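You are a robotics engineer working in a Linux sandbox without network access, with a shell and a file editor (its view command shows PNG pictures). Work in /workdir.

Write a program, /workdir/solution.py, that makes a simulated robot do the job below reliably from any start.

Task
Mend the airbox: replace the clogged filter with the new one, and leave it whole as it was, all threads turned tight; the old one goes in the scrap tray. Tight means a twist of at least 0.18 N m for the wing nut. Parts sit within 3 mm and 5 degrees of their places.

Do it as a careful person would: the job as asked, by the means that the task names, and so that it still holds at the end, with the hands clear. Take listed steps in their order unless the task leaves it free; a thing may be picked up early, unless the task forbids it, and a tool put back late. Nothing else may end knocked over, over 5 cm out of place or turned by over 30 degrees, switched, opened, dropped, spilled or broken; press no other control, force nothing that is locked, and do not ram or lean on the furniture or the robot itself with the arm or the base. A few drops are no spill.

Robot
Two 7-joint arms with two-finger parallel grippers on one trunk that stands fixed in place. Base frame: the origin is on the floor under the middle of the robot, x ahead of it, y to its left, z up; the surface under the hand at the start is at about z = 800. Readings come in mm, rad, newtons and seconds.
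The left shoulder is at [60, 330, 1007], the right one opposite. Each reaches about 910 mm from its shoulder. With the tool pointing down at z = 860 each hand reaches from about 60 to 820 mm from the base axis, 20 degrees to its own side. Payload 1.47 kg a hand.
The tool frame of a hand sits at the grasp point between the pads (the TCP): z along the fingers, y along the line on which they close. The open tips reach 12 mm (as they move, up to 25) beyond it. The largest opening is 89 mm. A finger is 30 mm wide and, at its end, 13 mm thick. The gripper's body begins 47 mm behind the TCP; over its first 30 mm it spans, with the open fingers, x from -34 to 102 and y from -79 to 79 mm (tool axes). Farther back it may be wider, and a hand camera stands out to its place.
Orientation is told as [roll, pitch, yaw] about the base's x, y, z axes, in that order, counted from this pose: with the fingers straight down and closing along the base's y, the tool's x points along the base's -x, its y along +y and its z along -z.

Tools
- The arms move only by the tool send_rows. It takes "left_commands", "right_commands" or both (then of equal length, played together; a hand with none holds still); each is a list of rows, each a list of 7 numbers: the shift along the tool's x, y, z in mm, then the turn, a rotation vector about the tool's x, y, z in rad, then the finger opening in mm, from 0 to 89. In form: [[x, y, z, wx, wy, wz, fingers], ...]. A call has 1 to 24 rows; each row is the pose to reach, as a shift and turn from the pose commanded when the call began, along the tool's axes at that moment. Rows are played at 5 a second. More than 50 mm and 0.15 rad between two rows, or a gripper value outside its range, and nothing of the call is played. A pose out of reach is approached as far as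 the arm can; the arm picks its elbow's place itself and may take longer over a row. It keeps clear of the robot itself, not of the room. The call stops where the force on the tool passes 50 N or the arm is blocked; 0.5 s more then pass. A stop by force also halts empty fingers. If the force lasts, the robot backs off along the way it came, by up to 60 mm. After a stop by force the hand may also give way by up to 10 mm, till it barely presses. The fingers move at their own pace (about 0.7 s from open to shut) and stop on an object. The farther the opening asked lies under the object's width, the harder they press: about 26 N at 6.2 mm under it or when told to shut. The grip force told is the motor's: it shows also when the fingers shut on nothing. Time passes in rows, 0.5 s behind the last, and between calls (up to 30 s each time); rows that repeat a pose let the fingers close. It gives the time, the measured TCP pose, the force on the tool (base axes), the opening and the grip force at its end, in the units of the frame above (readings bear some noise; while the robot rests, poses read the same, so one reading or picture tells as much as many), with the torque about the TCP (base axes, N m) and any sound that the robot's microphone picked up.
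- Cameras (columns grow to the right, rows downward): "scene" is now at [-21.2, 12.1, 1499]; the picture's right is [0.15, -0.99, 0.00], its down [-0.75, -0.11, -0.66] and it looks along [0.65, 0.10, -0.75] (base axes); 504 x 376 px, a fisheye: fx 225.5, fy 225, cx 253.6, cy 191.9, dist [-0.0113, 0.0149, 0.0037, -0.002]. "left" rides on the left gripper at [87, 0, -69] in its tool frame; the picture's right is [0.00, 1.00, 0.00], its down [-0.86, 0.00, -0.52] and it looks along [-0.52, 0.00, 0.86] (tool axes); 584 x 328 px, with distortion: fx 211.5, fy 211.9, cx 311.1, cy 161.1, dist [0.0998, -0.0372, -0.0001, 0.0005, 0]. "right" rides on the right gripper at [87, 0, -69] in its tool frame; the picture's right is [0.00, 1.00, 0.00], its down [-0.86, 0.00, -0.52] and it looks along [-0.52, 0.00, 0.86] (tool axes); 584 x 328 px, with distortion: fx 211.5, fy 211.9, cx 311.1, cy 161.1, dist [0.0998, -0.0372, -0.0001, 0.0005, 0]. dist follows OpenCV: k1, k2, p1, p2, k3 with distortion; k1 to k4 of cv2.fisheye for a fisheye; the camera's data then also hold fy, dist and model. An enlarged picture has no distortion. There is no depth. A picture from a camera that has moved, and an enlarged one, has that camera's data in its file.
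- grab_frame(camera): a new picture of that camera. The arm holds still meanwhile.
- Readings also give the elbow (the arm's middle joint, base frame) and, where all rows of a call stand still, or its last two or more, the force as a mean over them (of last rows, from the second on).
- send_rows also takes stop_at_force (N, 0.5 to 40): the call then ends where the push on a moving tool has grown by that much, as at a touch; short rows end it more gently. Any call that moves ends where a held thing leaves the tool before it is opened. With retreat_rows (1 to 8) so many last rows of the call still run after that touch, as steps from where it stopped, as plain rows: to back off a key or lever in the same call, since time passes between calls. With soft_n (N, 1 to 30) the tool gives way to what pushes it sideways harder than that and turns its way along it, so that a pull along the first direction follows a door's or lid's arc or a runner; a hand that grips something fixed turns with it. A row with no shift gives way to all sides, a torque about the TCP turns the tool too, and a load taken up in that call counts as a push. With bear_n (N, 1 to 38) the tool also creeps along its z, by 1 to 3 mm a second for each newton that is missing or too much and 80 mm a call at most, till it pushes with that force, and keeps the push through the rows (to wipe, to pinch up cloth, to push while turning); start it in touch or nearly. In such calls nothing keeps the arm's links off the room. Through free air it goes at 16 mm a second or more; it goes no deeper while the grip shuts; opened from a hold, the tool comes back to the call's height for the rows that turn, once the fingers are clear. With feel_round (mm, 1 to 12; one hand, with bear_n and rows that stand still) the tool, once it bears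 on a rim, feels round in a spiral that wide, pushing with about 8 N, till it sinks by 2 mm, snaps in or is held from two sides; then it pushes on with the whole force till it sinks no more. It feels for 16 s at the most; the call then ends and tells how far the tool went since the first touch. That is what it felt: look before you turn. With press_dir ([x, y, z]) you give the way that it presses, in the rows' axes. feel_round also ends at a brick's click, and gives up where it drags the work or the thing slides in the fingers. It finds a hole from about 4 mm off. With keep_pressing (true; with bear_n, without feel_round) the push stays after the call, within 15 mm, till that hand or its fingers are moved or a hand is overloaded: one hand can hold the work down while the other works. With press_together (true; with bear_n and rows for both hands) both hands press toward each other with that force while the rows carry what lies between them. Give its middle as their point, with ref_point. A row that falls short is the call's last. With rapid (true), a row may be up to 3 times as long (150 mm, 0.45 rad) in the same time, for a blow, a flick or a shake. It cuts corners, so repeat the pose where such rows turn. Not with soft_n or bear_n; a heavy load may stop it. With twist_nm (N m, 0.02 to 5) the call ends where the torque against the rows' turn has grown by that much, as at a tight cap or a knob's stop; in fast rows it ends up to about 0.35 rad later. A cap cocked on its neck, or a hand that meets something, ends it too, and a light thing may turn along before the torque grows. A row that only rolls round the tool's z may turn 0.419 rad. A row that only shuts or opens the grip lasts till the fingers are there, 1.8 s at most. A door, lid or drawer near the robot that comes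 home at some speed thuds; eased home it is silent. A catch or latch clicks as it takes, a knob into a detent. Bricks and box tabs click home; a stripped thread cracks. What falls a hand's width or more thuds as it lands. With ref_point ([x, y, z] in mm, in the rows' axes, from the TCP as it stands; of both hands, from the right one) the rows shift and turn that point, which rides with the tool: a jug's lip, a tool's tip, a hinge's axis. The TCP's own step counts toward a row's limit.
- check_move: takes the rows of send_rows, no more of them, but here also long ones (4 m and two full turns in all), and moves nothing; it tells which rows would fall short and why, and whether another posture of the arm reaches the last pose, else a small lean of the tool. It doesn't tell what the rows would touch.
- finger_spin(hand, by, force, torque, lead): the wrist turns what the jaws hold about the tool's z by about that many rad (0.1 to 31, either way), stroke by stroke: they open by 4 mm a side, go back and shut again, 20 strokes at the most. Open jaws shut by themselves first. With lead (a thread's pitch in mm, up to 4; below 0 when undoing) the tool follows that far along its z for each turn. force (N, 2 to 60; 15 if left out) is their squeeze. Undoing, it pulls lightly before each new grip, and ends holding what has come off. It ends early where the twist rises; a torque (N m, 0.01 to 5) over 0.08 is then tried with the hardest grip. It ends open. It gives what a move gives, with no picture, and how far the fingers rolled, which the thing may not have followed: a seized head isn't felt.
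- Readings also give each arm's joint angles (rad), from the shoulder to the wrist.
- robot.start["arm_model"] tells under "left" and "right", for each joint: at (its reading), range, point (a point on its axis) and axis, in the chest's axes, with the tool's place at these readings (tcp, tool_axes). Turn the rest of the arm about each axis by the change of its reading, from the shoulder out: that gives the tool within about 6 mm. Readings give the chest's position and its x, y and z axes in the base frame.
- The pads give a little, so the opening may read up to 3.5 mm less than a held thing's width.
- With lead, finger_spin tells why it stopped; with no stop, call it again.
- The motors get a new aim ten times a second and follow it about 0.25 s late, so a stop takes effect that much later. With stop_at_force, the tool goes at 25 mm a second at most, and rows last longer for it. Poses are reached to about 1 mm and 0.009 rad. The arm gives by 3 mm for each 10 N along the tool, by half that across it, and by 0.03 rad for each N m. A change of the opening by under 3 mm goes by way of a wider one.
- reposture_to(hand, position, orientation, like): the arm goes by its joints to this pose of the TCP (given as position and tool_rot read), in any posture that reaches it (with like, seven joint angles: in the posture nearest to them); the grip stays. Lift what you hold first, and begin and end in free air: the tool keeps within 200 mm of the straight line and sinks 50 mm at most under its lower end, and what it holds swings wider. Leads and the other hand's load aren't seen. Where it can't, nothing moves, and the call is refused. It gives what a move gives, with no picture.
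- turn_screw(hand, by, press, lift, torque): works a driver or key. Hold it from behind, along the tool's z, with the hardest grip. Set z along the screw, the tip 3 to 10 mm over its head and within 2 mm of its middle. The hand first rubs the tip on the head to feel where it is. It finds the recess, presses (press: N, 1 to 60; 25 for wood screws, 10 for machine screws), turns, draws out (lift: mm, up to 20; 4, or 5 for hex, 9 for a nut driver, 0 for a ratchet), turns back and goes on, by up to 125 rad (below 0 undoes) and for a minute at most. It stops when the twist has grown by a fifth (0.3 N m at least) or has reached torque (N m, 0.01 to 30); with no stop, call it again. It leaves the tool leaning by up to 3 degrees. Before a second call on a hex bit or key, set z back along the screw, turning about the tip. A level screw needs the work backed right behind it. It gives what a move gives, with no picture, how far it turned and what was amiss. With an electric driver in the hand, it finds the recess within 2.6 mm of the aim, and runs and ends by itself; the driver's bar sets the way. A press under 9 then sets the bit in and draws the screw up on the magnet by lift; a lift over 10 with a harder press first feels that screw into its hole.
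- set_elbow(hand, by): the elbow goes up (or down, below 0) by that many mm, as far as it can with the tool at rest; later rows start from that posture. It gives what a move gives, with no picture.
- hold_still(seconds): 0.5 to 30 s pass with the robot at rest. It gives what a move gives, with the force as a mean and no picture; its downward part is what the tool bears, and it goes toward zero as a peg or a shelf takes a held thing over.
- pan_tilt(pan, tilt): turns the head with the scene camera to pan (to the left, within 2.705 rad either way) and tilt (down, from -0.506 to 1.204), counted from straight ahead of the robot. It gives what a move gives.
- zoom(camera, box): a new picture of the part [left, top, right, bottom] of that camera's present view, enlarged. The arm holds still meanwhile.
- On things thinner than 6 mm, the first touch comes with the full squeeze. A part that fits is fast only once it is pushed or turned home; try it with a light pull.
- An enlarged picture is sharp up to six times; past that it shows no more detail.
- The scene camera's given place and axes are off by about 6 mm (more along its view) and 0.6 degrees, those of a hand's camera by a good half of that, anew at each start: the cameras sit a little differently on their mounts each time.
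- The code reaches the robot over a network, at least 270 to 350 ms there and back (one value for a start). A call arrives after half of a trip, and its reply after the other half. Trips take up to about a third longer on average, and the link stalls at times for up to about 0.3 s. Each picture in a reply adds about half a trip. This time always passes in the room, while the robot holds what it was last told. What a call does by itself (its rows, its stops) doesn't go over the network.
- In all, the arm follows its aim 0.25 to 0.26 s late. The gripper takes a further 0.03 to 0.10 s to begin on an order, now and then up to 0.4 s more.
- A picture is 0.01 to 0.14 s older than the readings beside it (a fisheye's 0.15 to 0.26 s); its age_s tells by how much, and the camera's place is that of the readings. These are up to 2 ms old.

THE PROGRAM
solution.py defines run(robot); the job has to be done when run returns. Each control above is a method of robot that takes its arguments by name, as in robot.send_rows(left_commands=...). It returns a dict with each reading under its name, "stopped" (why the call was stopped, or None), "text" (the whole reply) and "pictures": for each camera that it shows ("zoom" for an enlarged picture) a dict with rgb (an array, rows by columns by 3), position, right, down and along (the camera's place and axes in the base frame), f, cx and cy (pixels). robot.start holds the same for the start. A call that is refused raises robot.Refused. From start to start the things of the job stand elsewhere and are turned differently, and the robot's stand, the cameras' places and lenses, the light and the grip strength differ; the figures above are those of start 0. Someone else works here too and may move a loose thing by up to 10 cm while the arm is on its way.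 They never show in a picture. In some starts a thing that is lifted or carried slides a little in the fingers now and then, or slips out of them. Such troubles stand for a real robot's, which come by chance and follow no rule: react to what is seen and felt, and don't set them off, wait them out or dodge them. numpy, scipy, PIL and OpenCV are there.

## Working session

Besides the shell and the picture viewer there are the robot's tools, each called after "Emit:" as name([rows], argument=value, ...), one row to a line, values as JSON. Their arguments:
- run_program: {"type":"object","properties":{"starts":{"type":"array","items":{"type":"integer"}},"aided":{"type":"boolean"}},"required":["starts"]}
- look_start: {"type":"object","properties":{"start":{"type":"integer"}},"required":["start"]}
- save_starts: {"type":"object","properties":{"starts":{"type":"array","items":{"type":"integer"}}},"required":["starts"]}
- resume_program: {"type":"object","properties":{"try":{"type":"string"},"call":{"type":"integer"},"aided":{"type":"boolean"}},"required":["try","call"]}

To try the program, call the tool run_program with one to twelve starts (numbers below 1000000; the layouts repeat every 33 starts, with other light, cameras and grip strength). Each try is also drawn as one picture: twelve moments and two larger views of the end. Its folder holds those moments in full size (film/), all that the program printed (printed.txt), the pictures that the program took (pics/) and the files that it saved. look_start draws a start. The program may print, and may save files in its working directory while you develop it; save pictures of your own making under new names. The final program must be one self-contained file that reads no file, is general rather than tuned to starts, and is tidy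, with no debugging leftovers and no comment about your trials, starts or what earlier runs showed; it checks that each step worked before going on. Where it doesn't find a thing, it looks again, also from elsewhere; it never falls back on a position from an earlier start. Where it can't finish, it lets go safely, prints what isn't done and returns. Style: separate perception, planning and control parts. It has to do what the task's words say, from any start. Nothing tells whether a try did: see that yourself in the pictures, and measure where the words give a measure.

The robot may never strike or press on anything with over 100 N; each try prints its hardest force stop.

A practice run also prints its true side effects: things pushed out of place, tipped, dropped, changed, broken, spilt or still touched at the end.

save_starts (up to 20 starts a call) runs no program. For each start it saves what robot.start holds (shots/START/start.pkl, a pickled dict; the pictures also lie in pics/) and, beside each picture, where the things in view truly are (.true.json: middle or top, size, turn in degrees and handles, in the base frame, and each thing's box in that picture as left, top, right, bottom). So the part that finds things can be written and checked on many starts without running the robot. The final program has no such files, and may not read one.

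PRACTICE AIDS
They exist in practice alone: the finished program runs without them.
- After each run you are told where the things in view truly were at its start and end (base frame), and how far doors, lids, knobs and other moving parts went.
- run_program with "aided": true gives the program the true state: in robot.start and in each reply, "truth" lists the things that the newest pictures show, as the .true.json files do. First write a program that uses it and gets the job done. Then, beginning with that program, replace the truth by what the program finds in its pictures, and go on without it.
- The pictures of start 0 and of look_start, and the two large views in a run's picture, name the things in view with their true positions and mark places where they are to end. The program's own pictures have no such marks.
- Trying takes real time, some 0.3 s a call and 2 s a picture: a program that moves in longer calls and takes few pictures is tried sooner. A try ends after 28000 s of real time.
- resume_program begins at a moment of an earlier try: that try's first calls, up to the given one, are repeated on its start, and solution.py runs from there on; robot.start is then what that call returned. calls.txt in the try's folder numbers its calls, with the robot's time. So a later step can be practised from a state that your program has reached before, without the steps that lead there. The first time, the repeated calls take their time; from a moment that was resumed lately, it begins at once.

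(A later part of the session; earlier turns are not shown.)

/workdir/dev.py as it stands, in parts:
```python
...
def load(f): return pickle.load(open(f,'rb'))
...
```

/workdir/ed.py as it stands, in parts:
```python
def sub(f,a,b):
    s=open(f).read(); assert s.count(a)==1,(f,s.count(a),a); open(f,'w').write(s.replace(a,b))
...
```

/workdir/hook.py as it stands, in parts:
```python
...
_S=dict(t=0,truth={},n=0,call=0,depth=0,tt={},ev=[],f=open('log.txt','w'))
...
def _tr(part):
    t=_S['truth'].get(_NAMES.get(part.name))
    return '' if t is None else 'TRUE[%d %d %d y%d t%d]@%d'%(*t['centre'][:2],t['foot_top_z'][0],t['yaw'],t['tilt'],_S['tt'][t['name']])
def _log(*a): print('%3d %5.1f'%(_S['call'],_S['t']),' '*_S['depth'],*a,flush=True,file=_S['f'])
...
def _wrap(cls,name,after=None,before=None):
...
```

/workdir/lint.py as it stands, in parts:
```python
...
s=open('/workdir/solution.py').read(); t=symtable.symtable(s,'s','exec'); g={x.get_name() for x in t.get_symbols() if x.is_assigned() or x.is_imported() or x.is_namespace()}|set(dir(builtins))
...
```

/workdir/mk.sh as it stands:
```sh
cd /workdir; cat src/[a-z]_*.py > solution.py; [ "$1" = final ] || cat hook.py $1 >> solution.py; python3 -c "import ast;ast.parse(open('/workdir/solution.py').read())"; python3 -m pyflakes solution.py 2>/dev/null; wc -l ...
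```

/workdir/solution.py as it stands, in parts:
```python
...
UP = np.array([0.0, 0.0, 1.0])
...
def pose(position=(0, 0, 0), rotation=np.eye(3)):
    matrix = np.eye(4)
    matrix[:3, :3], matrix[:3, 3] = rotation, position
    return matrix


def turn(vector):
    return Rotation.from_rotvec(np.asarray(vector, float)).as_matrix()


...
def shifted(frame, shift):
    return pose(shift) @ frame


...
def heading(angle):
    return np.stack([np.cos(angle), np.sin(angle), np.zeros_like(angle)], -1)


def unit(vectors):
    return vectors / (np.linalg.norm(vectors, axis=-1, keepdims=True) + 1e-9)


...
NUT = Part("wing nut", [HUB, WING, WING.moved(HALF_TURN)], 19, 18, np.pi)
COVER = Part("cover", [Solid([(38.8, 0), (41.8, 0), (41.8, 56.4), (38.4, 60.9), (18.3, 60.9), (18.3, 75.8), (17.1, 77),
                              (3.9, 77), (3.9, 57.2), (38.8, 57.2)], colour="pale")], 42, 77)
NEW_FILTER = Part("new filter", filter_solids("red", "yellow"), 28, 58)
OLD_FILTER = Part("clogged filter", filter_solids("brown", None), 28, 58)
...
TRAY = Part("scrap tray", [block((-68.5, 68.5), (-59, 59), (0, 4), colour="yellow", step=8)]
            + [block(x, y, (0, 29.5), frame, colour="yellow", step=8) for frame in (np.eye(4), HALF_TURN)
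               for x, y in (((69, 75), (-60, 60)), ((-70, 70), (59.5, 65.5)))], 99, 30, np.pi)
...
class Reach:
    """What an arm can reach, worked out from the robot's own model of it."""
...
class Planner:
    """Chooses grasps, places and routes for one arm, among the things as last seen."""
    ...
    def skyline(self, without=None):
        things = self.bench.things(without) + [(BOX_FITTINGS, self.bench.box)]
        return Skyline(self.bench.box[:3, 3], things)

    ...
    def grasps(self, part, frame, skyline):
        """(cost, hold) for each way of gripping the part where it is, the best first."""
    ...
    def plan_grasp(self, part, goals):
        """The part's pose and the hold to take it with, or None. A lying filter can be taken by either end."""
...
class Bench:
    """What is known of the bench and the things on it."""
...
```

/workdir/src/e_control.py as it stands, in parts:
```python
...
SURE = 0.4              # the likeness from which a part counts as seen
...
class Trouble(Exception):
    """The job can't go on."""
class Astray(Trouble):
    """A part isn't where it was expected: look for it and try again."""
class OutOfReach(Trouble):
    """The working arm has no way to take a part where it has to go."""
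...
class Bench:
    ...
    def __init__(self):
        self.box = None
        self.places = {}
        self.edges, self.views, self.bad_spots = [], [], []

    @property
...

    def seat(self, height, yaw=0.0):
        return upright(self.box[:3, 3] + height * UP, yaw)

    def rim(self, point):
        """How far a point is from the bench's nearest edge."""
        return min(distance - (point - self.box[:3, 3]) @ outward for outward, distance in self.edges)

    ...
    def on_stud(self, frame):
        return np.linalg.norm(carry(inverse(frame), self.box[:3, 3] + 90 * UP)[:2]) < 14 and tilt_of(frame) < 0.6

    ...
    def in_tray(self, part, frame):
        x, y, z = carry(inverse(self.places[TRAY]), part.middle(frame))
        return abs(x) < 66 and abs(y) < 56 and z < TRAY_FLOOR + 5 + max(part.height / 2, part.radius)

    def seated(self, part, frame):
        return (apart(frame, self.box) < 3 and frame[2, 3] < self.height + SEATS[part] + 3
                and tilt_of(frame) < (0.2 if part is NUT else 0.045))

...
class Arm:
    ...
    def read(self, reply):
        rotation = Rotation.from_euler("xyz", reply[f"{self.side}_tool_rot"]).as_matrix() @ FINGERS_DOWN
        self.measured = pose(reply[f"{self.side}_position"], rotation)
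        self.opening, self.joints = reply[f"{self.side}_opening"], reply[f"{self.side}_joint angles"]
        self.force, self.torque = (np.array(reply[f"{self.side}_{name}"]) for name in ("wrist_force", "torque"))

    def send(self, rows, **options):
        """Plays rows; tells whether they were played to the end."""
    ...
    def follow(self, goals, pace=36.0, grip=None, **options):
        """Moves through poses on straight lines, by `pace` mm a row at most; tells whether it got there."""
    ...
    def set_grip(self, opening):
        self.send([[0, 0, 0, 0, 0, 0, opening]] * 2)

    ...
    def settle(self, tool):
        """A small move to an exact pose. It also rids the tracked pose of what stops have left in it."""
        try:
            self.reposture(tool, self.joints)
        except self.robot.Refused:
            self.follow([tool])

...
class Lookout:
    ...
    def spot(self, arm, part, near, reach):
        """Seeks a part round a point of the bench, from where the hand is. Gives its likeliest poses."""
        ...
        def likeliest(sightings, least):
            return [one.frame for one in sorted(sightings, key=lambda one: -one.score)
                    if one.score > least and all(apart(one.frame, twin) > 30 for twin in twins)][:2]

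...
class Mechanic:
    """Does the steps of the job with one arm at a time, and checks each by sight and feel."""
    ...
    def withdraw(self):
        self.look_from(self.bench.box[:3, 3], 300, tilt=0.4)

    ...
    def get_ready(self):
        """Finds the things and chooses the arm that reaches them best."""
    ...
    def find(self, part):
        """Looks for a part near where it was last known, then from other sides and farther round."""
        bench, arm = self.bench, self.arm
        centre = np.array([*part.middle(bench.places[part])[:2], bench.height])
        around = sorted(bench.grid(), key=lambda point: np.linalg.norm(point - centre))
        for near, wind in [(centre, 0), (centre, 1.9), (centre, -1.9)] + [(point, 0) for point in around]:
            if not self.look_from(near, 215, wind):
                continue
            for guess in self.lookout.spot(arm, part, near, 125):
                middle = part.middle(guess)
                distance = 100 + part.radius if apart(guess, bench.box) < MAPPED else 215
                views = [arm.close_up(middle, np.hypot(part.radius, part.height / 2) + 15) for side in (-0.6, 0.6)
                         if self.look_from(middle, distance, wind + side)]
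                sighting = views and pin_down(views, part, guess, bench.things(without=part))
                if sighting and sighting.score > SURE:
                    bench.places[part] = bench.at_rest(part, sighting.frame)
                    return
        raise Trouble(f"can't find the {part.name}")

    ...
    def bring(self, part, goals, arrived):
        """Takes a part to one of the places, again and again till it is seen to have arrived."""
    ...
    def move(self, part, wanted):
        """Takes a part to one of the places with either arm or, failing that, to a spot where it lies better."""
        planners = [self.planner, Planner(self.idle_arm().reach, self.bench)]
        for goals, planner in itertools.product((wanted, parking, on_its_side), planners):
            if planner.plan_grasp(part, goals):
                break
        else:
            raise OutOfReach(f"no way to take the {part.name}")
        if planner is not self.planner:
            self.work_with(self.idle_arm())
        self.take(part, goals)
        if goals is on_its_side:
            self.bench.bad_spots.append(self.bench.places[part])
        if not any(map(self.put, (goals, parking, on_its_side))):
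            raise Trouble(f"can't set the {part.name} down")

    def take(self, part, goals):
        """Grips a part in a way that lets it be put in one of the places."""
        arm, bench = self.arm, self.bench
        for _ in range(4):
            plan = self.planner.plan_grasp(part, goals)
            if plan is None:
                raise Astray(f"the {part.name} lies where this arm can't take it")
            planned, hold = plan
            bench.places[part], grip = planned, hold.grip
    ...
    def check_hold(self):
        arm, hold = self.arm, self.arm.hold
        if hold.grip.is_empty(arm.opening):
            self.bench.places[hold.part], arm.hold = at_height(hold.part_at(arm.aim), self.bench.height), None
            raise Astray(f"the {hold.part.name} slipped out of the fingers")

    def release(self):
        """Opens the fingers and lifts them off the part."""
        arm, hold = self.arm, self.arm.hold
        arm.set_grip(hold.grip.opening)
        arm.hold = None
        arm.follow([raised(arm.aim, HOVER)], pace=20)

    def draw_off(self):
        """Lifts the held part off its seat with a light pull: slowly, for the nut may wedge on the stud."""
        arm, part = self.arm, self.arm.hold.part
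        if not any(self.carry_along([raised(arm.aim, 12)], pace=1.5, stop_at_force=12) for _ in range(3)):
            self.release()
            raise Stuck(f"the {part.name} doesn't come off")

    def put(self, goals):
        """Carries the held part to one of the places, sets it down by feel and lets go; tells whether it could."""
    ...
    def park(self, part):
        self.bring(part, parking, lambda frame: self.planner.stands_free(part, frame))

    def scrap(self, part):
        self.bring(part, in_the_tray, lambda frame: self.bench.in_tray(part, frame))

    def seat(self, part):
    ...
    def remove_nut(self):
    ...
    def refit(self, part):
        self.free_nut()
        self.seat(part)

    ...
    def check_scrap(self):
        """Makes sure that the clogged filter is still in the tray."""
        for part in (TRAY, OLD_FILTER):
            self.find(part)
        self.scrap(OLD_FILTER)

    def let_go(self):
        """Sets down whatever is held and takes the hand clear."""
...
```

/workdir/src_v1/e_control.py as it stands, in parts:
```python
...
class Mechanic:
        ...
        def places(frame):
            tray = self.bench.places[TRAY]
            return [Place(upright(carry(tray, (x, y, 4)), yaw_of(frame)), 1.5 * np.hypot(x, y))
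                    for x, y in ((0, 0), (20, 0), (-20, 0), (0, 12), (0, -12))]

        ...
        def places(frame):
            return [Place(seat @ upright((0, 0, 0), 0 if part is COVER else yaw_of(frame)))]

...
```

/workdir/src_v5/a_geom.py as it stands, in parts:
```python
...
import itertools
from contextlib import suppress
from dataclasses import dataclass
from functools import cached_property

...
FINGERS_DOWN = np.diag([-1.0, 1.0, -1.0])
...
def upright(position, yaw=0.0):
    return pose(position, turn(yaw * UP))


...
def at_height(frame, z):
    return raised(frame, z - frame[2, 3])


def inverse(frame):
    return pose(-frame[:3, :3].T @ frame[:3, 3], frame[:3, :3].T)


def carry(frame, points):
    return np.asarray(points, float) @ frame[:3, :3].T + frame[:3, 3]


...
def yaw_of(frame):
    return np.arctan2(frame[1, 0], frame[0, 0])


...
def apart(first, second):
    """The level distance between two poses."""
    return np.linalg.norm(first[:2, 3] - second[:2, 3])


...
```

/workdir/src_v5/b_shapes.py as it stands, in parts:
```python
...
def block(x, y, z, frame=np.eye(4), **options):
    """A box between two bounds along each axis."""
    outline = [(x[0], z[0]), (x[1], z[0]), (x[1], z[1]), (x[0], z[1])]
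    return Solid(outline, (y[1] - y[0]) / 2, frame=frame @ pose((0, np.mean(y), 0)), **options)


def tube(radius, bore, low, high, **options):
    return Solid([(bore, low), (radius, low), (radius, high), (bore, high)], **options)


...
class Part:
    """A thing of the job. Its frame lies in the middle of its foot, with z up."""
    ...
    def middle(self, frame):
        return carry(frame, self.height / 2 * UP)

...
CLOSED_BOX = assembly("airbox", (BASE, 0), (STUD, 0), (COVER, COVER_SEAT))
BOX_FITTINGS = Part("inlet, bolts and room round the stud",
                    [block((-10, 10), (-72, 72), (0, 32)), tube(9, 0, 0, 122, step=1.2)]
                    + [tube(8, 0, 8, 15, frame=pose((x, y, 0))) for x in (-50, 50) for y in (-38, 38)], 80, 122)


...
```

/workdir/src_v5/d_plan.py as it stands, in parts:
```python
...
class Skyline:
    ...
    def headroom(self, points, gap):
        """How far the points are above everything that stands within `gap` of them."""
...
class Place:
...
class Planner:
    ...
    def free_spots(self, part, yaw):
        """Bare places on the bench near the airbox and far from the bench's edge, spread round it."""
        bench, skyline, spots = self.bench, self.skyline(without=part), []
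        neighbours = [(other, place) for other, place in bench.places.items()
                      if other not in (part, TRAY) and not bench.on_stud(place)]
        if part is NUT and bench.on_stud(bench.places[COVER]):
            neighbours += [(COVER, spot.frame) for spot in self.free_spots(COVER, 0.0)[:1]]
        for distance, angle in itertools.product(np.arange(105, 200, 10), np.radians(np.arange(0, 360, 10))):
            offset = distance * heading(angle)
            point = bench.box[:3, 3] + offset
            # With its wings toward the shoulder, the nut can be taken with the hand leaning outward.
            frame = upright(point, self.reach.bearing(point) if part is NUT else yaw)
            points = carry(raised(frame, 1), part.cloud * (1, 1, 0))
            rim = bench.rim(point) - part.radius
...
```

```bash
cd /workdir; bash mk.sh final; ls runs/040_start7/v18*; ls shots | head -40 | tr '\n' ' '; cat > t23.py <<'E'
import pickle,sys,numpy as np
from solution import *
d=pickle.load(open('runs/040_start7/v186.pkl','rb'))
st=pickle.load(open('shots/7/start.pkl','rb'))
P={p.name:p for p in (NUT,COVER,NEW_FILTER,OLD_FILTER,TRAY)}
b=Bench(); b.box=d['box']; b.places={P[n]:f for n,f in d['things']}
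import re
l=[x for x in open('runs/040_start7/log.txt') if 'survey' in x][-1]; print(l)
b.edges=[(heading(np.radians(float(a))),float(r)) for a,r in re.findall(r'\((-?\d+), (\d+)\)',l)]
b.places[OLD_FILTER]=pose((545.9,331.1,828.3),turn(np.radians(-69)*UP)@turn((0,0,0)))
t=d['truth']['clogged filter']; print(t)
for ang in (0,):
    z=unit(np.array([544,360,828.])-np.array([545.9,331.1,828.3])); x=np.cross(UP,z); 
    b.places[OLD_FILTER]=pose((545.9,331.1,828.3),np.stack([unit(x),np.cross(z,unit(x)),z],1))
full=dict(b.places)
for side in ('left','right'):
    r=Reach(st['arm_model'][side],np.array(st['chest position']))
    for gone in (None,COVER,NEW_FILTER,NUT,TRAY):
        b.places={p:f for p,f in full.items() if p is not gone or p is TRAY}
        if gone is TRAY: b.places[TRAY]=shifted(full[TRAY],(0,-300,0))
        pl=Planner(r,b)
        print(side,gone and gone.name,[bool(pl.plan_grasp(OLD_FILTER,g)) for g in (in_the_tray,parking,on_its_side)],len(pl.grasps(OLD_FILTER,b.places[OLD_FILTER],pl.skyline(OLD_FILTER))))
E
time python3 t23.py
```

```text
1811 solution.py
runs/040_start7/v180.pkl
runs/040_start7/v183.pkl
runs/040_start7/v186.pkl
0 1 10 11 12 13 14 15 16 17 18 19 2 20 21 22 23 24 25 26 27 28 29 3 30 31 32 4 5 6 7 8 9  38  76.9   survey left [470.6 449.9 800.0 y90 t0.0] TRUE[470 450 831 y-90 t0]@38 mount [ 2.12 -0.77 -4.31] n 8 res 0.6 edges [(180, 136)]

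{'name': 'clogged filter', 'centre': [544.0, 360.0, 828.0], 'size': [56.0, 56.0, 58.0], 'yaw': -174.0, 'tilt': 90, 'foot_top_z': [789.0, 867.0]}Traceback (most recent call last):
  File "/workdir/t23.py", line 17, in <module>
    r=Reach(st['arm_model'][side],np.array(st['chest position']))
            ~~^^^^^^^^^^^^^
KeyError: 'arm_model'

real	0m2.232s
user	0m1.196s
sys	0m0.307s
```

```bash
cd /workdir; python3 -c "
import pickle;a=pickle.load(open('arm_model.pkl','rb'));print(type(a),list(a) if hasattr(a,'keys') else len(a))"; sed -n 1,40p cramp.py; grep -n "arm_model" t*.py lib0.py | head -5
```

```text
<class 'dict'> ['left', 'right']

def _run(robot):
    m=Mechanic(robot); rng=_S['rng']; b=m.bench; t0=_tm.process_time()
    find=Mechanic.find
    def limited(s,p):
        if _S['call']>520 or _tm.process_time()-t0>900: raise Trouble('harness limit')
        find(s,p)
    Mechanic.find=limited
    def mess(tilt):
        sky=m.planner.skyline(without=NUT); pl=[]
        while len(pl)<14:
            pt=b.box[:3,3]+rng.uniform(60,82)*heading(rng.uniform(0,7))
            if b.rim(pt)>100 and sky.headroom(pt+UP+NUT.cloud*(.4,.4,0),0)>0: pl.append(Place(upright(pt+14*UP,rng.uniform(0,7)),60*len(pl),60,tilt))
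        goals=lambda p,q,f:pl
        keep=list(GRIPS[NUT]); GRIPS[NUT][:]=keep[:4]
        try:
            if not m.planner.plan_grasp(NUT,goals): _log('MESS none'); return
            m.take(NUT,goals); goal,route=m.planner.choose_place(m.arm.aim,m.arm.hold,goals)
            m.carry_along(route); m.lower_part(goal,gently=0); b.places[NUT]=goal; m.release()
        except Astray: pass
        finally: GRIPS[NUT][:]=keep
        m.withdraw(); t=_S['truth']['wing nut']; _log('MESS',_tr(NUT),carry(inverse(b.box),t['centre'])); m.find(NUT)
    try:
        m.get_ready(); m.turn_nut(m.unscrew); b.places[NUT]=m.see_nut(); m.park(NUT)
        for tilt in (0,0,1.1,0,1.1):
            if _S['call']>400: break
            mess(tilt)
            try: m.park(NUT)
            except OutOfReach: m.park(COVER); m.park(NUT); m.seat(COVER)
            _log('FREED',_tr(NUT))
    except Trouble as e: print('Stopped',e); _log('STOPPED',e)
    m.let_go()
t12.py:2:AM=load('arm_model.pkl')
t23.py:17:    r=Reach(st['arm_model'][side],np.array(st['chest position']))
t7.py:2:AM=load('arm_model.pkl')
```

```bash
cd /workdir; sed -i "s/r=Reach(st\['arm_model'\]\[side\],np.array(st\['chest position'\]))/r=Reach(pickle.load(open('arm_model.pkl','rb'))[side],np.array([-.7,.5,1007.6]))/" t23.py; time python3 t23.py
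```

```text
 38  76.9   survey left [470.6 449.9 800.0 y90 t0.0] TRUE[470 450 831 y-90 t0]@38 mount [ 2.12 -0.77 -4.31] n 8 res 0.6 edges [(180, 136)]

{'name': 'clogged filter', 'centre': [544.0, 360.0, 828.0], 'size': [56.0, 56.0, 58.0], 'yaw': -174.0, 'tilt': 90, 'foot_top_z': [789.0, 867.0]}
left None [False, False, False] 0
left cover [True, True, True] 20
left new filter [False, False, False] 0
left wing nut [False, False, False] 0
left scrap tray [False, False, False] 0
right None [False, False, False] 0
right cover [False, False, False] 0
right new filter [False, False, False] 0
right wing nut [False, False, False] 0
right scrap tray [False, False, False] 0
real	0m22.923s
user	0m22.357s
sys	0m0.347s
```

```bash
cd /workdir; grep -H -E "INJECT clogged|put Astray the clogged" runs/*/log.txt | sed -E 's/ +/ /g' | cut -c1-170 | head -30; grep -l "dropped" runs/*/*.txt | head -20; ls runs/040_start7 | grep -v pkl
```

```text
runs/024_start5/log.txt:154 296.3 EXC put Astray the clogged filter slipped out of the fingers
runs/025_start0/log.txt:156 330.1 INJECT clogged filter at r 1 z 114 -> r 1 moved 2 TRUE[650 127 830 y-136 t0]@156
runs/025_start0/log.txt:156 330.1 EXC put Astray the clogged filter slipped out of the fingers
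runs/025_start17/log.txt:152 313.0 INJECT clogged filter at r 1 z 91 -> r 0 moved 0 TRUE[615 92 830 y-136 t0]@152
runs/025_start17/log.txt:152 313.0 EXC put Astray the clogged filter slipped out of the fingers
runs/025_start17/log.txt:173 371.4 INJECT clogged filter at r 143 z 90 -> r 196 moved 54 TRUE[534 -87 794 y162 t90]@173
runs/025_start17/log.txt:173 371.4 EXC put Astray the clogged filter slipped out of the fingers
runs/025_start23/log.txt:197 410.2 INJECT clogged filter at r 135 z 90 -> r 118 moved 114 TRUE[467 -47 789 y-24 t90]@197
runs/025_start23/log.txt:197 410.2 EXC put Astray the clogged filter slipped out of the fingers
runs/025_start23/log.txt:217 463.3 INJECT clogged filter at r 161 z 119 -> r 112 moved 50 TRUE[490 -80 800 y-67 t90]@217
runs/025_start23/log.txt:217 463.3 EXC put Astray the clogged filter slipped out of the fingers
runs/025_start28/log.txt:160 330.3 INJECT clogged filter at r 95 z 90 -> r 130 moved 53 TRUE[506 -192 792 y-54 t90]@160
runs/025_start28/log.txt:160 330.3 EXC put Astray the clogged filter slipped out of the fingers
runs/025_start5/log.txt:156 315.6 INJECT clogged filter at r 1 z 89 -> r 1 moved 2 TRUE[369 350 830 y-90 t0]@156
runs/025_start5/log.txt:156 315.6 EXC put Astray the clogged filter slipped out of the fingers
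runs/025_start5/log.txt:177 370.3 INJECT clogged filter at r 49 z 106 -> r 69 moved 20 TRUE[397 286 804 y-114 t60]@177
runs/025_start5/log.txt:177 370.3 EXC put Astray the clogged filter slipped out of the fingers
runs/026_start51/log.txt:151 319.2 EXC put Astray the clogged filter slipped out of the fingers
runs/040_start22/log.txt:215 501.0 INJECT clogged filter at r 167 z 90 -> r 209 moved 42 TRUE[553 -269 796 y157 t90]@215
runs/040_start22/log.txt:215 501.0 EXC put Astray the clogged filter slipped out of the fingers
runs/040_start30/log.txt:176 429.2 INJECT clogged filter at r 169 z 90 -> r 193 moved 27 TRUE[566 -165 798 y154 t90]@176
runs/040_start30/log.txt:176 429.2 EXC put Astray the clogged filter slipped out of the fingers
runs/040_start7/log.txt:152 340.4 INJECT clogged filter at r 53 z 104 -> r 116 moved 88 TRUE[544 360 789 y-174 t90]@152
runs/040_start7/log.txt:152 340.4 EXC put Astray the clogged filter slipped out of the fingers
calls.txt
film
film.png
log.txt
pics
printed.txt
solution.py
```

```bash
cd /workdir; for n in 019 020 021 022 023 024 027 028 029 030 031 032 034 035 036 037 038; do c=$(ls -d runs/${n}_start* 2>/dev/null | wc -l); echo "$n n=$c inj=$(cat runs/${n}_start*/log.txt 2>/dev/null | grep -c -E 'INJECT|MESS') slips: $(cat runs/${n}_start*/log.txt 2>/dev/null | grep 'slipped out' | sed -E 's/.*the (.*) slipped.*/\1/' | sort | uniq -c | tr '\n' ' ')"; done
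```

```text
019 n=1 inj=0 slips: 
020 n=2 inj=0 slips: 
021 n=8 inj=0 slips: 
022 n=1 inj=0 slips: 
023 n=1 inj=0 slips: 
024 n=12 inj=0 slips:       1 clogged filter       4 cover       3 wing nut 
027 n=6 inj=28 slips:       2 new filter 
028 n=12 inj=0 slips:       2 cover       1 new filter       6 wing nut 
029 n=1 inj=0 slips: 
030 n=1 inj=0 slips: 
031 n=1 inj=0 slips: 
032 n=12 inj=0 slips: 
034 n=12 inj=0 slips:       1 cover       4 wing nut 
035 n=4 inj=6 slips:       1 wing nut 
036 n=1 inj=0 slips: 
037 n=2 inj=0 slips: 
038 n=2 inj=0 slips: 
```

```bash
cd /workdir; cat > /tmp/e1.py <<'E'
import sys; sys.path.insert(0,'/workdir')
from ed import *
# bolts
sub(S,'''BOX_FITTINGS = Part("inlet, bolts and room round the stud",
                    [block((-10, 10), (-72, 72), (0, 32)), tube(9, 0, 0, 122, step=1.2)]
                    + [tube(8, 0, 8, 15, frame=pose((x, y, 0))) for x in (-50, 50) for y in (-38, 38)], 80, 122)
''','''BOLTS = np.array([(x, y, 0) for x in (-50, 50) for y in (-38, 38)])
BOX_FITTINGS = Part("inlet, bolts and room round the stud",
                    [block((-10, 10), (-72, 72), (0, 32)), tube(9, 0, 0, 122, step=1.2)]
                    + [tube(8, 0, 8, 15, frame=pose(bolt)) for bolt in BOLTS], 80, 122)
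''')
sub(C,'''    def seated(self, part, frame):''','''    def is_a_bolt(self, part, frame):
        """Whether what looks like the nut's hub is the head of one of the airbox's bolts."""
        hub = carry(inverse(self.box) @ frame, 4.5 * UP)
        return part is NUT and hub[2] < 17 and np.linalg.norm((BOLTS - hub)[:, :2], axis=1).min() < 7

    def seated(self, part, frame):''')
sub(C,'''                    if one.score > least and all(apart(one.frame, twin) > 30 for twin in twins)][:2]''',
'''                    if one.score > least and not bench.is_a_bolt(part, one.frame)
                    and all(apart(one.frame, twin) > 30 for twin in twins)][:2]''')
sub(C,'''                if sighting and sighting.score > SURE:
                    bench.places[part]''','''                if sighting and sighting.score > SURE and not bench.is_a_bolt(part, sighting.frame):
                    bench.places[part]''')
# room
sub(G,'from contextlib import suppress\n','from contextlib import suppress\nfrom copy import copy\n')
sub(C,'''    def seat(self, height, yaw=0.0):''','''    def supposing(self, part, frame):
        """The bench as it would be with a part at another pose or, with None, without the part."""
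        bench = copy(self)
        bench.places = {one: place for one, place in {**self.places, part: frame}.items() if place is not None}
        return bench

    def seat(self, height, yaw=0.0):''')
sub(C,'''        else:
            raise OutOfReach(f"no way to take the {part.name}")
''','''        else:
            if self.make_room(part):
                raise Astray(f"the {part.name} was hemmed in")
            raise OutOfReach(f"no way to take the {part.name}")
''')
sub(C,'''    def take(self, part, goals):''','''    def can_take(self, part, bench, kinds=(parking, on_its_side)):
        return any(Planner(arm.reach, bench).plan_grasp(part, goals) for arm in self.arms for goals in kinds)

    def make_room(self, part):
        """Parks a neighbour elsewhere that leaves the hand no room to take a part; tells whether there was one."""
        bench = self.bench
        for other in (COVER, NEW_FILTER, NUT):
            before = bench.places[other]
            if other is part or bench.on_stud(before) or not self.can_take(part, bench.supposing(other, None)):
                continue
            spots = [spot for spot in self.planner.free_spots(other, yaw_of(before))
                     if self.can_take(part, bench.supposing(other, spot.frame))]
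            if spots and self.can_take(other, bench, [lambda *_: spots]):
                self.bring(other, lambda *_: spots, lambda now: apart(now, before) > 8)
                return True
        return False

    def take(self, part, goals):''')
sub(L,'''        if part is NUT and bench.on_stud(bench.places[COVER]):''','''        if part is NUT and COVER in bench.places and bench.on_stud(bench.places[COVER]):''')
# fallen
sub(C,'''        self.places = {}
''','''        self.places = {}
        self.fallen = set()     # the parts that have slipped out of the fingers and not been set down since
''')
sub(C,'''            raise Astray(f"the {hold.part.name} slipped out of the fingers")''','''            self.bench.fallen.add(hold.part)
            raise Astray(f"the {hold.part.name} slipped out of the fingers")''')
sub(C,'''                self.release()
                arm.settle(at_height(tool, arm.aim[2, 3]))''','''                bench.fallen.discard(part)
                self.release()
                arm.settle(at_height(tool, arm.aim[2, 3]))''')
sub(C,'''        self.bring(part, in_the_tray, lambda frame: self.bench.in_tray(part, frame))
''','''        """What has only fallen into the tray is set down there anew, where the fingers have room for that."""
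        arrived = partial(self.bench.in_tray, part)
        self.bring(part, in_the_tray, arrived)
        if part in self.bench.fallen and self.planner.plan_grasp(part, in_the_tray):
            with suppress(Astray, OutOfReach):
                self.move(part, in_the_tray)
            self.find(part)
            self.bring(part, in_the_tray, arrived)
''')
sub(G,'from functools import cached_property','from functools import cached_property, partial')
E
python3 /tmp/e1.py && bash mk.sh final && cat lint.py && python3 lint.py final
cat > hem.py <<'E'

def _run(robot):
    m=Mechanic(robot); rng=_S['rng']; b=m.bench; t0=_tm.process_time()
    _wrap(Mechanic,'make_room',lambda r,s,p:_log('ROOM',p.name,r,'cpu %.0f'%(_tm.process_time()-t0)))
    find=Mechanic.find
    def limited(s,p):
        if _S['call']>450 or _tm.process_time()-t0>1000: raise Trouble('harness limit')
        find(s,p)
    Mechanic.find=limited
    def lay(part):
        sky=m.planner.skyline(without=part); pl=[]
        while len(pl)<10:
            pt=b.box[:3,3]+rng.uniform(105,150)*heading(rng.uniform(0,7))
            if b.rim(pt)>90+part.radius and sky.headroom(pt+UP+part.cloud*(1.5,1.5,0),10)>0: pl.append(Place(upright(pt,rng.uniform(0,7)),40*len(pl),30,1.2))
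        goals=lambda p,q,f:pl
        if not m.planner.plan_grasp(part,goals): _log('MESS none',part.name); return
        try:
            m.take(part,goals); m.put(goals)
        except Astray: pass
        m.withdraw(); _log('MESS',part.name,_tr(part)); m.find(part)
    def hem(part,other):
        sky=m.planner.skyline(without=other); c=part.middle(b.places[part]); pl=[]
        for a in rng.permutation(24)*np.pi/12:
            pt=np.array([*c[:2],b.height])+(other.radius+40)*heading(a); f=upright(pt,yaw_of(b.places[other]))
            if b.rim(pt)>70 and apart(f,b.box)<230 and sky.headroom(pt+UP+other.cloud*(1,1,0),6)>0 and not m.can_take(part,b.supposing(other,f)): pl.append(Place(f,0,300))
            if len(pl)>1: break
        goals=lambda p,q,f:pl
        if not pl or not m.planner.plan_grasp(other,goals): _log('MESS no hem',len(pl)); return
        try:
            m.take(other,goals); m.put(goals)
        except Astray: pass
        m.withdraw(); _log('MESS hem',other.name,_tr(other)); m.find(other); m.find(part)
    sd=Mechanic.set_down; left=[1]
    def dropping(s,goal):
        if left and s.arm.hold.part is OLD_FILTER and b.in_tray(OLD_FILTER,goal):
            left.pop(); s.arm.follow([shifted(s.arm.aim,rng.normal(0,8,3)*(1,1,0))]); s.arm.set_grip(75); s.arm.send([[0,0,0,0,0,0,75]]*8); s.arm.opening=0; _log('INJECT',_tr(OLD_FILTER)); s.check_hold()
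        return sd(s,goal)
    Mechanic.set_down=dropping
    try:
        m.get_ready(); m.remove_nut(); m.park(COVER)
        lay(OLD_FILTER); hem(OLD_FILTER,COVER); m.scrap(OLD_FILTER); _log('SCRAPPED',_tr(OLD_FILTER),[p.name for p in b.fallen])
        m.refit(NEW_FILTER); m.refit(COVER); m.check_scrap(); _log('SCRAPPED',_tr(OLD_FILTER),[p.name for p in b.fallen])
    except Trouble as e: print('Stopped',e); _log('STOPPED',e)
    m.let_go()
E
bash mk.sh hem.py
python3 - <<'E'
import sys; sys.path.insert(0,'/workdir')
import pickle,numpy as np,re
src=''.join(open('/workdir/src/'+n).read() for n in('a_geom.py','b_shapes.py','c_percept.py','d_plan.py','e_control.py'))
exec(src)
for run,call,pos in (('040_start13',775,(623.4,154.5,818.2)),('040_start13',817,(677.4,100,818.5))):
    d=pickle.load(open(f'/workdir/runs/{run}/v{call:03d}.pkl','rb')); b=Bench(); b.box=d['box']
    for dz in (0,-10):
        f=pose(np.array(pos)+dz*UP,FINGERS_DOWN); print(carry(inverse(b.box)@f,4.5*UP),b.is_a_bolt(NUT,f))
E
```

```text
1854 solution.py
import ast,builtins,symtable,sys,re
s=open('/workdir/solution.py').read(); t=symtable.symtable(s,'s','exec'); g={x.get_name() for x in t.get_symbols() if x.is_assigned() or x.is_imported() or x.is_namespace()}|set(dir(builtins))
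used=set()
def walk(t):
    for x in t.get_symbols():
        if x.is_global() and x.is_referenced():
            used.add(x.get_name())
            if x.get_name() not in g: print('undefined',x.get_name(),'in',t.get_name())
        if t.get_type()=='function' and x.is_local() and not x.is_referenced() and not x.is_parameter() and x.get_name()!='_' and not any(x.get_name() in [y.get_name() for y in c.get_symbols()] for c in t.get_children()): print('unused local',x.get_name(),'in',t.get_name())
    for c in t.get_children(): walk(c)
walk(t)
tree=ast.parse(s); defs={n.name for n in ast.walk(tree) if isinstance(n,ast.FunctionDef)}|{n.attr for n in ast.walk(tree) if isinstance(n,ast.Attribute) and isinstance(n.ctx,ast.Store)}|{n.target.id for n in ast.walk(tree) if isinstance(n,ast.AnnAssign)}|{'CELL','HALF'}
for n in ast.walk(tree):
    if isinstance(n,ast.Attribute) and n.attr not in defs:
        b=ast.unparse(n.value).split('.')[-1]
        if b in('self','arm','bench','planner','lookout','hold','grip','part','view','reach','mechanic'): print('attr?',ast.unparse(n),n.lineno)
if 'final' in sys.argv:
    for n in g-set(dir(builtins)):
        if len(re.findall(r'\b%s\b'%n,s))<2 and n!='run': print('unused global',n)
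    for n in defs:
        if len(re.findall(r'\b%s\b'%n,s))<2 and n not in('run','__init__'): print('unused def',n)
    for i,l in enumerate(s.split('\n')):
        if len(l)>120: print('long',i+1,len(l))
unused local x1 in _creases
unused local z1 in _creases
unused local floor in pin_down
unused local disc in clutter
unused local leans in between
unused local spins in between
unused local shift in move_box
unused local middle in find
unused local distance in find
1974 solution.py
[49.89953972 38.49362489 13.62478534] True
[49.89953972 38.49362489  3.62478534] True
[ 49.58425576 -38.22762768  13.92478534] True
[ 49.58425576 -38.22762768   3.92478534] True
```

Emit:
run_program(starts=[7,13,22,5,17,28], aided=true)

```text
start 7: the simulator could not run this start; take another

start 13: the program ran to its end; ended at 888 s after 382 calls; force stops 0; side effects: none; picture: runs/041_start13/film.png
truly, at the start (base frame, mm): new filter middle [804.0, 153.0, 829.0], turned 140.0 degrees; grey airbox cover middle [615.0, 92.0, 870.0], turned -135.0 degrees; wing nut middle [615.0, 92.0, 917.0], turned -135.0 degrees; scrap tray top [542.0, -126.0, 804.0], turned -116.0 degrees; scrap tray middle [542.0, -126.0, 815.0], turned -116.0 degrees
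truly, at the end (base frame, mm): new filter middle [615.0, 92.0, 859.0], turned 140.0 degrees; grey airbox cover middle [616.0, 92.0, 870.0], turned -135.0 degrees; wing nut middle [722.0, 219.0, 809.0], turned -9.0 degrees; clogged filter middle [541.0, -127.0, 833.0], turned -159.0 degrees; scrap tray top [542.0, -126.0, 804.0], turned -116.0 degrees; scrap tray middle [542.0, -126.0, 815.0], turned -116.0 degrees
truly, parts that move: gear selector star turns from 0 (shut) to 216 (open) degrees: 0 at the start, 0 to 0 on the way, 0 at the end; right carton flap turns from 0 (shut) to 190 (open) degrees: -0 at the start, -0 to -0 on the way, -0 at the end; crankshaft turns from 0 (shut) to 360 (open) degrees: 0 at the start, 0 to 0 on the way, 0 at the end; main shaft turns from 0 (shut) to 360 (open) degrees: 0 at the start, 0 to 0 on the way, 0 at the end

start 22: the program ran to its end; ended at 867 s after 376 calls; force stops 0; side effects: none; picture: runs/041_start22/film.png
truly, at the start (base frame, mm): new filter middle [706.0, 59.0, 829.0], turned 8.0 degrees; grey airbox cover middle [651.0, -85.0, 870.0], turned -135.0 degrees; wing nut middle [651.0, -85.0, 917.0], turned -135.0 degrees; scrap tray top [544.0, -276.0, 804.0], turned -113.0 degrees
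truly, at the end (base frame, mm): new filter middle [650.0, -85.0, 859.0], turned 8.0 degrees; grey airbox cover middle [651.0, -84.0, 870.0], turned -135.0 degrees; wing nut middle [570.0, -152.0, 809.0], turned 49.0 degrees; clogged filter middle [545.0, -274.0, 833.0], turned 78.0 degrees; scrap tray top [545.0, -276.0, 804.0], turned -113.0 degrees; scrap tray middle [545.0, -276.0, 815.0], turned -113.0 degrees; cover bolt middle [820.0, -438.0, 938.0], turned -135.0 degrees
truly, parts that move: gear selector star turns from 0 (shut) to 216 (open) degrees: 0 at the start, 0 to 0 on the way, 0 at the end; main shaft turns from 0 (shut) to 360 (open) degrees: 0 at the start, 0 to 0 on the way, 0 at the end; right carton flap turns from 0 (shut) to 190 (open) degrees: -0 at the start, -0 to -0 on the way, -0 at the end

start 5: the program ran to its end; ended at 988 s after 394 calls; force stops 0; side effects: none; picture: runs/041_start5/film.png
truly, at the start (base frame, mm): new filter middle [386.0, 476.0, 829.0], turned 58.0 degrees; grey airbox cover middle [370.0, 350.0, 870.0], turned -90.0 degrees; wing nut middle [370.0, 350.0, 917.0], turned -90.0 degrees; scrap tray top [431.0, 198.0, 804.0], turned -75.0 degrees; scrap tray middle [431.0, 198.0, 815.0], turned -75.0 degrees
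truly, at the end (base frame, mm): new filter middle [370.0, 350.0, 859.0], turned 55.0 degrees; grey airbox cover middle [370.0, 350.0, 870.0], turned -86.0 degrees; wing nut middle [544.0, 287.0, 809.0], turned -5.0 degrees; clogged filter middle [429.0, 197.0, 833.0], turned -29.0 degrees; scrap tray top [431.0, 198.0, 804.0], turned -75.0 degrees; scrap tray middle [431.0, 198.0, 815.0], turned -75.0 degrees
truly, parts that move: gear selector star turns from 0 (shut) to 216 (open) degrees: 0 at the start, 0 to 0 on the way, 0 at the end; crankshaft turns from 0 (shut) to 360 (open) degrees: 0 at the start, 0 to 0 on the way, 0 at the end; main shaft turns from 0 (shut) to 360 (open) degrees: 0 at the start, 0 to 0 on the way, 0 at the end; right carton flap turns from 0 (shut) to 190 (open) degrees: -0 at the start, -0 to -0 on the way, -0 at the end

start 17: the program ran to its end; ended at 1417 s after 486 calls; force stops 0; side effects: none; picture: runs/041_start17/film.png
truly, at the start (base frame, mm): new filter middle [731.0, 238.0, 829.0], turned -25.0 degrees; grey airbox cover middle [615.0, 92.0, 870.0], turned -135.0 degrees; wing nut middle [615.0, 92.0, 917.0], turned -135.0 degrees; scrap tray top [527.0, -82.0, 804.0], turned -108.0 degrees; scrap tray middle [527.0, -82.0, 815.0], turned -108.0 degrees
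truly, at the end (base frame, mm): new filter middle [615.0, 92.0, 859.0], turned -25.0 degrees; grey airbox cover middle [735.0, 130.0, 842.0], turned -173.0 degrees; wing nut middle [633.0, 227.0, 809.0], turned -84.0 degrees; clogged filter middle [526.0, -82.0, 832.0], turned 63.0 degrees; scrap tray top [527.0, -82.0, 804.0], turned -107.0 degrees; scrap tray middle [527.0, -82.0, 815.0], turned -107.0 degrees; gear selector star middle [829.0, -249.0, 913.0], turned to 0.0 degrees (shut 0.0, open 216.0)
truly, parts that move: gear selector star turns from 0 (shut) to 216 (open) degrees: 0 at the start, 0 to 0 on the way, 0 at the end; crankshaft turns from 0 (shut) to 360 (open) degrees: 0 at the start, 0 to 0 on the way, 0 at the end; main shaft turns from 0 (shut) to 360 (open) degrees: 0 at the start, 0 to 0 on the way, 0 at the end; right carton flap turns from 0 (shut) to 190 (open) degrees: -0 at the start, -0 to -0 on the way, -0 at the end
Stopped harness limit

start 28: the program ran to its end; ended at 755 s after 329 calls; force stops 0; side effects: none; picture: runs/041_start28/film.png
truly, at the start (base frame, mm): new filter middle [810.0, 59.0, 829.0], turned -69.0 degrees; grey airbox cover middle [580.0, -85.0, 870.0], turned -135.0 degrees; wing nut middle [580.0, -85.0, 917.0], turned -135.0 degrees; scrap tray top [527.0, -301.0, 804.0], turned -145.0 degrees
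truly, at the end (base frame, mm): new filter middle [580.0, -85.0, 859.0], turned -69.0 degrees; grey airbox cover middle [580.0, -85.0, 870.0], turned -134.0 degrees; wing nut middle [454.0, -191.0, 809.0], turned -53.0 degrees; clogged filter middle [498.0, -297.0, 832.0], turned 46.0 degrees; scrap tray top [527.0, -301.0, 804.0], turned -145.0 degrees; scrap tray middle [527.0, -301.0, 815.0], turned -145.0 degrees
truly, parts that move: gear selector star turns from 0 (shut) to 216 (open) degrees: 0 at the start, 0 to 0 on the way, 0 at the end; right carton flap turns from 0 (shut) to 190 (open) degrees: -0 at the start, -0 to -0 on the way, -0 at the end; crankshaft turns from 0 (shut) to 360 (open) degrees: 0 at the start, 0 to 0 on the way, 0 at the end; main shaft turns from 0 (shut) to 360 (open) degrees: 0 at the start, 0 to 0 on the way, 0 at the end
```

```bash
cd /workdir; bash mk.sh final; ls -la --time-style=full-iso runs/041_start*/log.txt; ls runs | grep 041; ls runs/041_start7 2>/dev/null | tail -5; tail -4 runs/041_start7/log.txt 2>/dev/null | cut -c1-200; for s in 13 22 5 17 28; do echo == $s; grep -E "MESS|ROOM|INJECT|SCRAPPED|EXC|STOPPED|TOOK (clog|cover)|END" runs/041_start$s/log.txt | sed -E 's/ F \[.*//; s/ +/ /g' | cut -c1-130; done; ps aux --sort=-%cpu | head -4 | cut -c1-160
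```

```text
1854 solution.py
-rw-r--r-- 1 agent agent 12461 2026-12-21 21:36:46.724567011 +0000 runs/041_start13/log.txt
-rw-r--r-- 1 agent agent 14505 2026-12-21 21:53:01.724600614 +0000 runs/041_start17/log.txt
-rw-r--r-- 1 agent agent 12434 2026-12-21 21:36:50.580567144 +0000 runs/041_start22/log.txt
-rw-r--r-- 1 agent agent 10998 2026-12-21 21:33:49.144560891 +0000 runs/041_start28/log.txt
-rw-r--r-- 1 agent agent 12798 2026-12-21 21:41:37.596577036 +0000 runs/041_start5/log.txt
-rw-r--r-- 1 agent agent  4090 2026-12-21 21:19:32.088531353 +0000 runs/041_start7/log.txt
041_start13
041_start17
041_start22
041_start28
041_start5
041_start7
v121.pkl
v125.pkl
v129.pkl
v133.pkl
v140.pkl
133 306.2     in_hand cover d [0.55 0.08 0.11] rot [ 0.06 -0.1  -0.  ] [613.6 367.6 889.9 y-0 t0.1] 0.62 open 36.9 TRUE[614 368 889 y-90 t0]@133
136 315.3     touch z 887.6 of 879.3 F [ 0.5 -0.4  0.9] TRUE[613 367 800 y-90 t0]@136
138 318.1     PUT cover [613.1 367.4 800.0 y-0 t0.0] TRUE[613 367 800 y-90 t0]@138
140 319.2   measure cover [614.4 367.2 800.6 y-0 t0.1] 0.70 guess [613.1 367.4 800.0 y-0 t0.0] TRUE[613 367 800 y-90 t0]@140
== 13
130 302.3 TOOK cover g0 tilt 10 wind -0.1 stretch 0.78 open 36.9
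149 339.4 TOOK clogged filter g0 tilt 40 wind -0.1 stretch 0.60 open 55.6
161 369.3 MESS clogged filter TRUE[737 68 793 y14 t90]@161
179 439.7 TOOK cover g0 tilt 30 wind 0.3 stretch 0.79 open 36.9
189 460.5 MESS hem cover TRUE[820 68 800 y-135 t0]@189
228 565.5 TOOK cover g0 tilt 30 wind 0.1 stretch 0.95 open 36.6
237 581.6 ROOM clogged filter True cpu 248
237 581.6 EXC move Astray the clogged filter was hemmed in
255 615.0 TOOK clogged filter g1 tilt 100 wind -1.0 stretch 0.90 open 55.4
260 625.3 INJECT TRUE[550 -149 799 y12 t90]@260
260 625.3 EXC put Astray the clogged filter slipped out of the fingers
298 729.5 TOOK clogged filter g0 tilt 60 wind 2.5 stretch 0.76 open 55.3
321 778.7 SCRAPPED TRUE[541 -127 804 y-159 t0]@321 []
350 828.3 TOOK cover g0 tilt 10 wind 0.0 stretch 0.91 open 36.6
380 880.6 SCRAPPED TRUE[541 -127 804 y-159 t0]@380 []
382 887.6 END cpu 328 ['TRUE[722 219 800 y-9 t0]@382', 'TRUE[616 92 831 y-135 t0]@382', 'TRUE[615 92 830 y140 t0]@382', 'TRUE[541 
== 22
132 308.2 TOOK cover g0 tilt 0 wind 1.4 stretch 0.90 open 36.7
151 346.6 TOOK clogged filter g0 tilt 30 wind 0.1 stretch 0.70 open 55.8
163 376.3 MESS clogged filter TRUE[777 -94 794 y138 t90]@163
181 459.8 TOOK cover g0 tilt 30 wind -0.1 stretch 0.73 open 36.6
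191 478.9 MESS hem cover TRUE[818 -165 800 y-135 t0]@191
218 551.0 TOOK cover g0 tilt 30 wind 0.0 stretch 0.91 open 36.6
227 566.2 ROOM clogged filter True cpu 251
227 566.2 EXC move Astray the clogged filter was hemmed in
245 597.1 TOOK clogged filter g1 tilt 70 wind 0.5 stretch 0.91 open 55.8
250 607.3 INJECT TRUE[546 -293 799 y168 t90]@250
250 607.3 EXC put Astray the clogged filter slipped out of the fingers
293 715.4 TOOK clogged filter g1 tilt 60 wind -1.7 stretch 0.52 open 55.2
315 761.0 SCRAPPED TRUE[545 -274 804 y78 t0]@315 []
344 810.4 TOOK cover g0 tilt 10 wind 0.1 stretch 0.89 open 37.0
374 861.4 SCRAPPED TRUE[545 -274 804 y78 t0]@374 []
376 867.3 END cpu 335 ['TRUE[570 -152 800 y49 t0]@376', 'TRUE[651 -84 831 y-135 t0]@376', 'TRUE[650 -85 830 y8 t0]@376', 'TRUE[545
== 5
134 309.1 TOOK cover g0 tilt 0 wind -0.9 stretch 0.44 open 36.3
154 376.0 TOOK clogged filter g0 tilt 10 wind 2.6 stretch 0.36 open 55.5
165 400.2 MESS clogged filter TRUE[497 320 792 y-177 t90]@165
183 469.9 TOOK cover g0 tilt 30 wind -0.2 stretch 0.48 open 36.7
193 488.1 MESS hem cover TRUE[576 341 800 y-90 t0]@193
220 549.0 TOOK cover g0 tilt 30 wind 0.2 stretch 0.52 open 36.8
229 563.5 ROOM clogged filter True cpu 252
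229 563.5 EXC move Astray the clogged filter was hemmed in
247 596.4 TOOK clogged filter g1 tilt 90 wind -1.5 stretch 0.57 open 54.5
253 610.5 INJECT TRUE[434 176 796 y21 t90]@253
253 610.5 EXC put Astray the clogged filter slipped out of the fingers
311 833.5 TOOK clogged filter g0 tilt 60 wind -0.8 stretch 0.70 open 55.2
333 879.1 SCRAPPED TRUE[429 197 804 y-29 t180]@333 []
362 930.2 TOOK cover g0 tilt 20 wind -0.2 stretch 0.54 open 36.8
392 980.9 SCRAPPED TRUE[429 197 804 y-29 t180]@392 []
394 987.4 END cpu 461 ['TRUE[544 287 800 y-5 t0]@394', 'TRUE[370 350 831 y-86 t0]@394', 'TRUE[370 350 830 y55 t0]@394', 'TRUE[429 
== 17
113 262.0 EXC put Astray the wing nut slipped out of the fingers
133 343.3 EXC put Astray the wing nut slipped out of the fingers
229 801.6 EXC take Astray the fingers didn't close on the wing nut
274 949.8 TOOK cover g0 tilt 20 wind -0.1 stretch 0.72 open 36.7
293 987.1 TOOK clogged filter g0 tilt 40 wind -0.1 stretch 0.59 open 55.7
305 1016.8 MESS clogged filter TRUE[750 67 794 y104 t90]@305
323 1087.9 TOOK cover g0 tilt 30 wind 0.0 stretch 0.86 open 36.9
324 1090.1 EXC put Astray the cover slipped out of the fingers
326 1093.8 MESS hem cover TRUE[724 -34 800 y-129 t0]@326
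353 1141.7 TOOK clogged filter g1 tilt 100 wind 0.6 stretch 0.94 open 55.6
358 1152.1 INJECT TRUE[528 -107 793 y61 t90]@358
358 1152.1 EXC put Astray the clogged filter slipped out of the fingers
376 1197.0 TOOK clogged filter g1 tilt 100 wind 0.3 stretch 0.80 open 55.3
395 1231.8 SCRAPPED TRUE[526 -82 793 y63 t90]@395 ['cover']
424 1281.5 TOOK cover g0 tilt 20 wind -0.0 stretch 0.94 open 36.2
425 1284.1 EXC put Astray the cover slipped out of the fingers
483 1408.9 TOOK cover g0 tilt 50 wind -2.6 stretch 0.94 open 36.6
484 1411.2 EXC put Astray the cover slipped out of the fingers
484 1411.2 EXC bring Trouble harness limit
484 1411.2 STOPPED harness limit
486 1417.2 END cpu 969 ['TRUE[633 227 800 y-84 t0]@486', 'TRUE[735 130 798 y-173 t90]@486', 'TRUE[615 92 830 y-25 t0]@486', 'TRUE[
== 28
138 319.0 TOOK cover g0 tilt 20 wind 0.1 stretch 0.81 open 36.8
157 355.7 TOOK clogged filter g0 tilt 40 wind -0.1 stretch 0.69 open 55.8
168 382.8 MESS clogged filter TRUE[705 -133 800 y90 t90]@168
189 494.9 TOOK cover g0 tilt 20 wind -0.0 stretch 0.91 open 36.6
199 512.8 MESS hem cover TRUE[706 -51 800 y-135 t0]@199
226 570.9 TOOK cover g0 tilt 20 wind 0.0 stretch 0.93 open 36.8
235 586.0 ROOM clogged filter True cpu 251
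235 586.0 EXC move Astray the clogged filter was hemmed in
253 617.0 TOOK clogged filter g1 tilt 70 wind 0.7 stretch 0.93 open 55.3
258 626.8 INJECT TRUE[498 -297 794 y46 t90]@258
258 626.8 EXC put Astray the clogged filter slipped out of the fingers
267 644.6 SCRAPPED TRUE[498 -297 794 y46 t90]@267 ['clogged filter']
296 696.9 TOOK cover g0 tilt 10 wind -0.1 stretch 0.90 open 37.1
327 747.5 SCRAPPED TRUE[498 -297 794 y46 t90]@327 ['clogged filter']
329 754.7 END cpu 288 ['TRUE[454 -191 800 y-53 t0]@329', 'TRUE[580 -85 831 y-134 t0]@329', 'TRUE[580 -85 830 y-69 t0]@329', 'TRUE[
USER       PID %CPU %MEM    VSZ   RSS TTY      STAT START   TIME COMMAND
root         1  0.4  0.3  67100 12748 ?        S<Ll Dec21   3:20 /process_api --firecracker-init --addr 0.0.0.0:2024 --max-ws-buffer-size 32768 --block-local-co
root      4440  0.0  0.0      0     0 ?        I    04:56   0:00 [kdamond.0]
```

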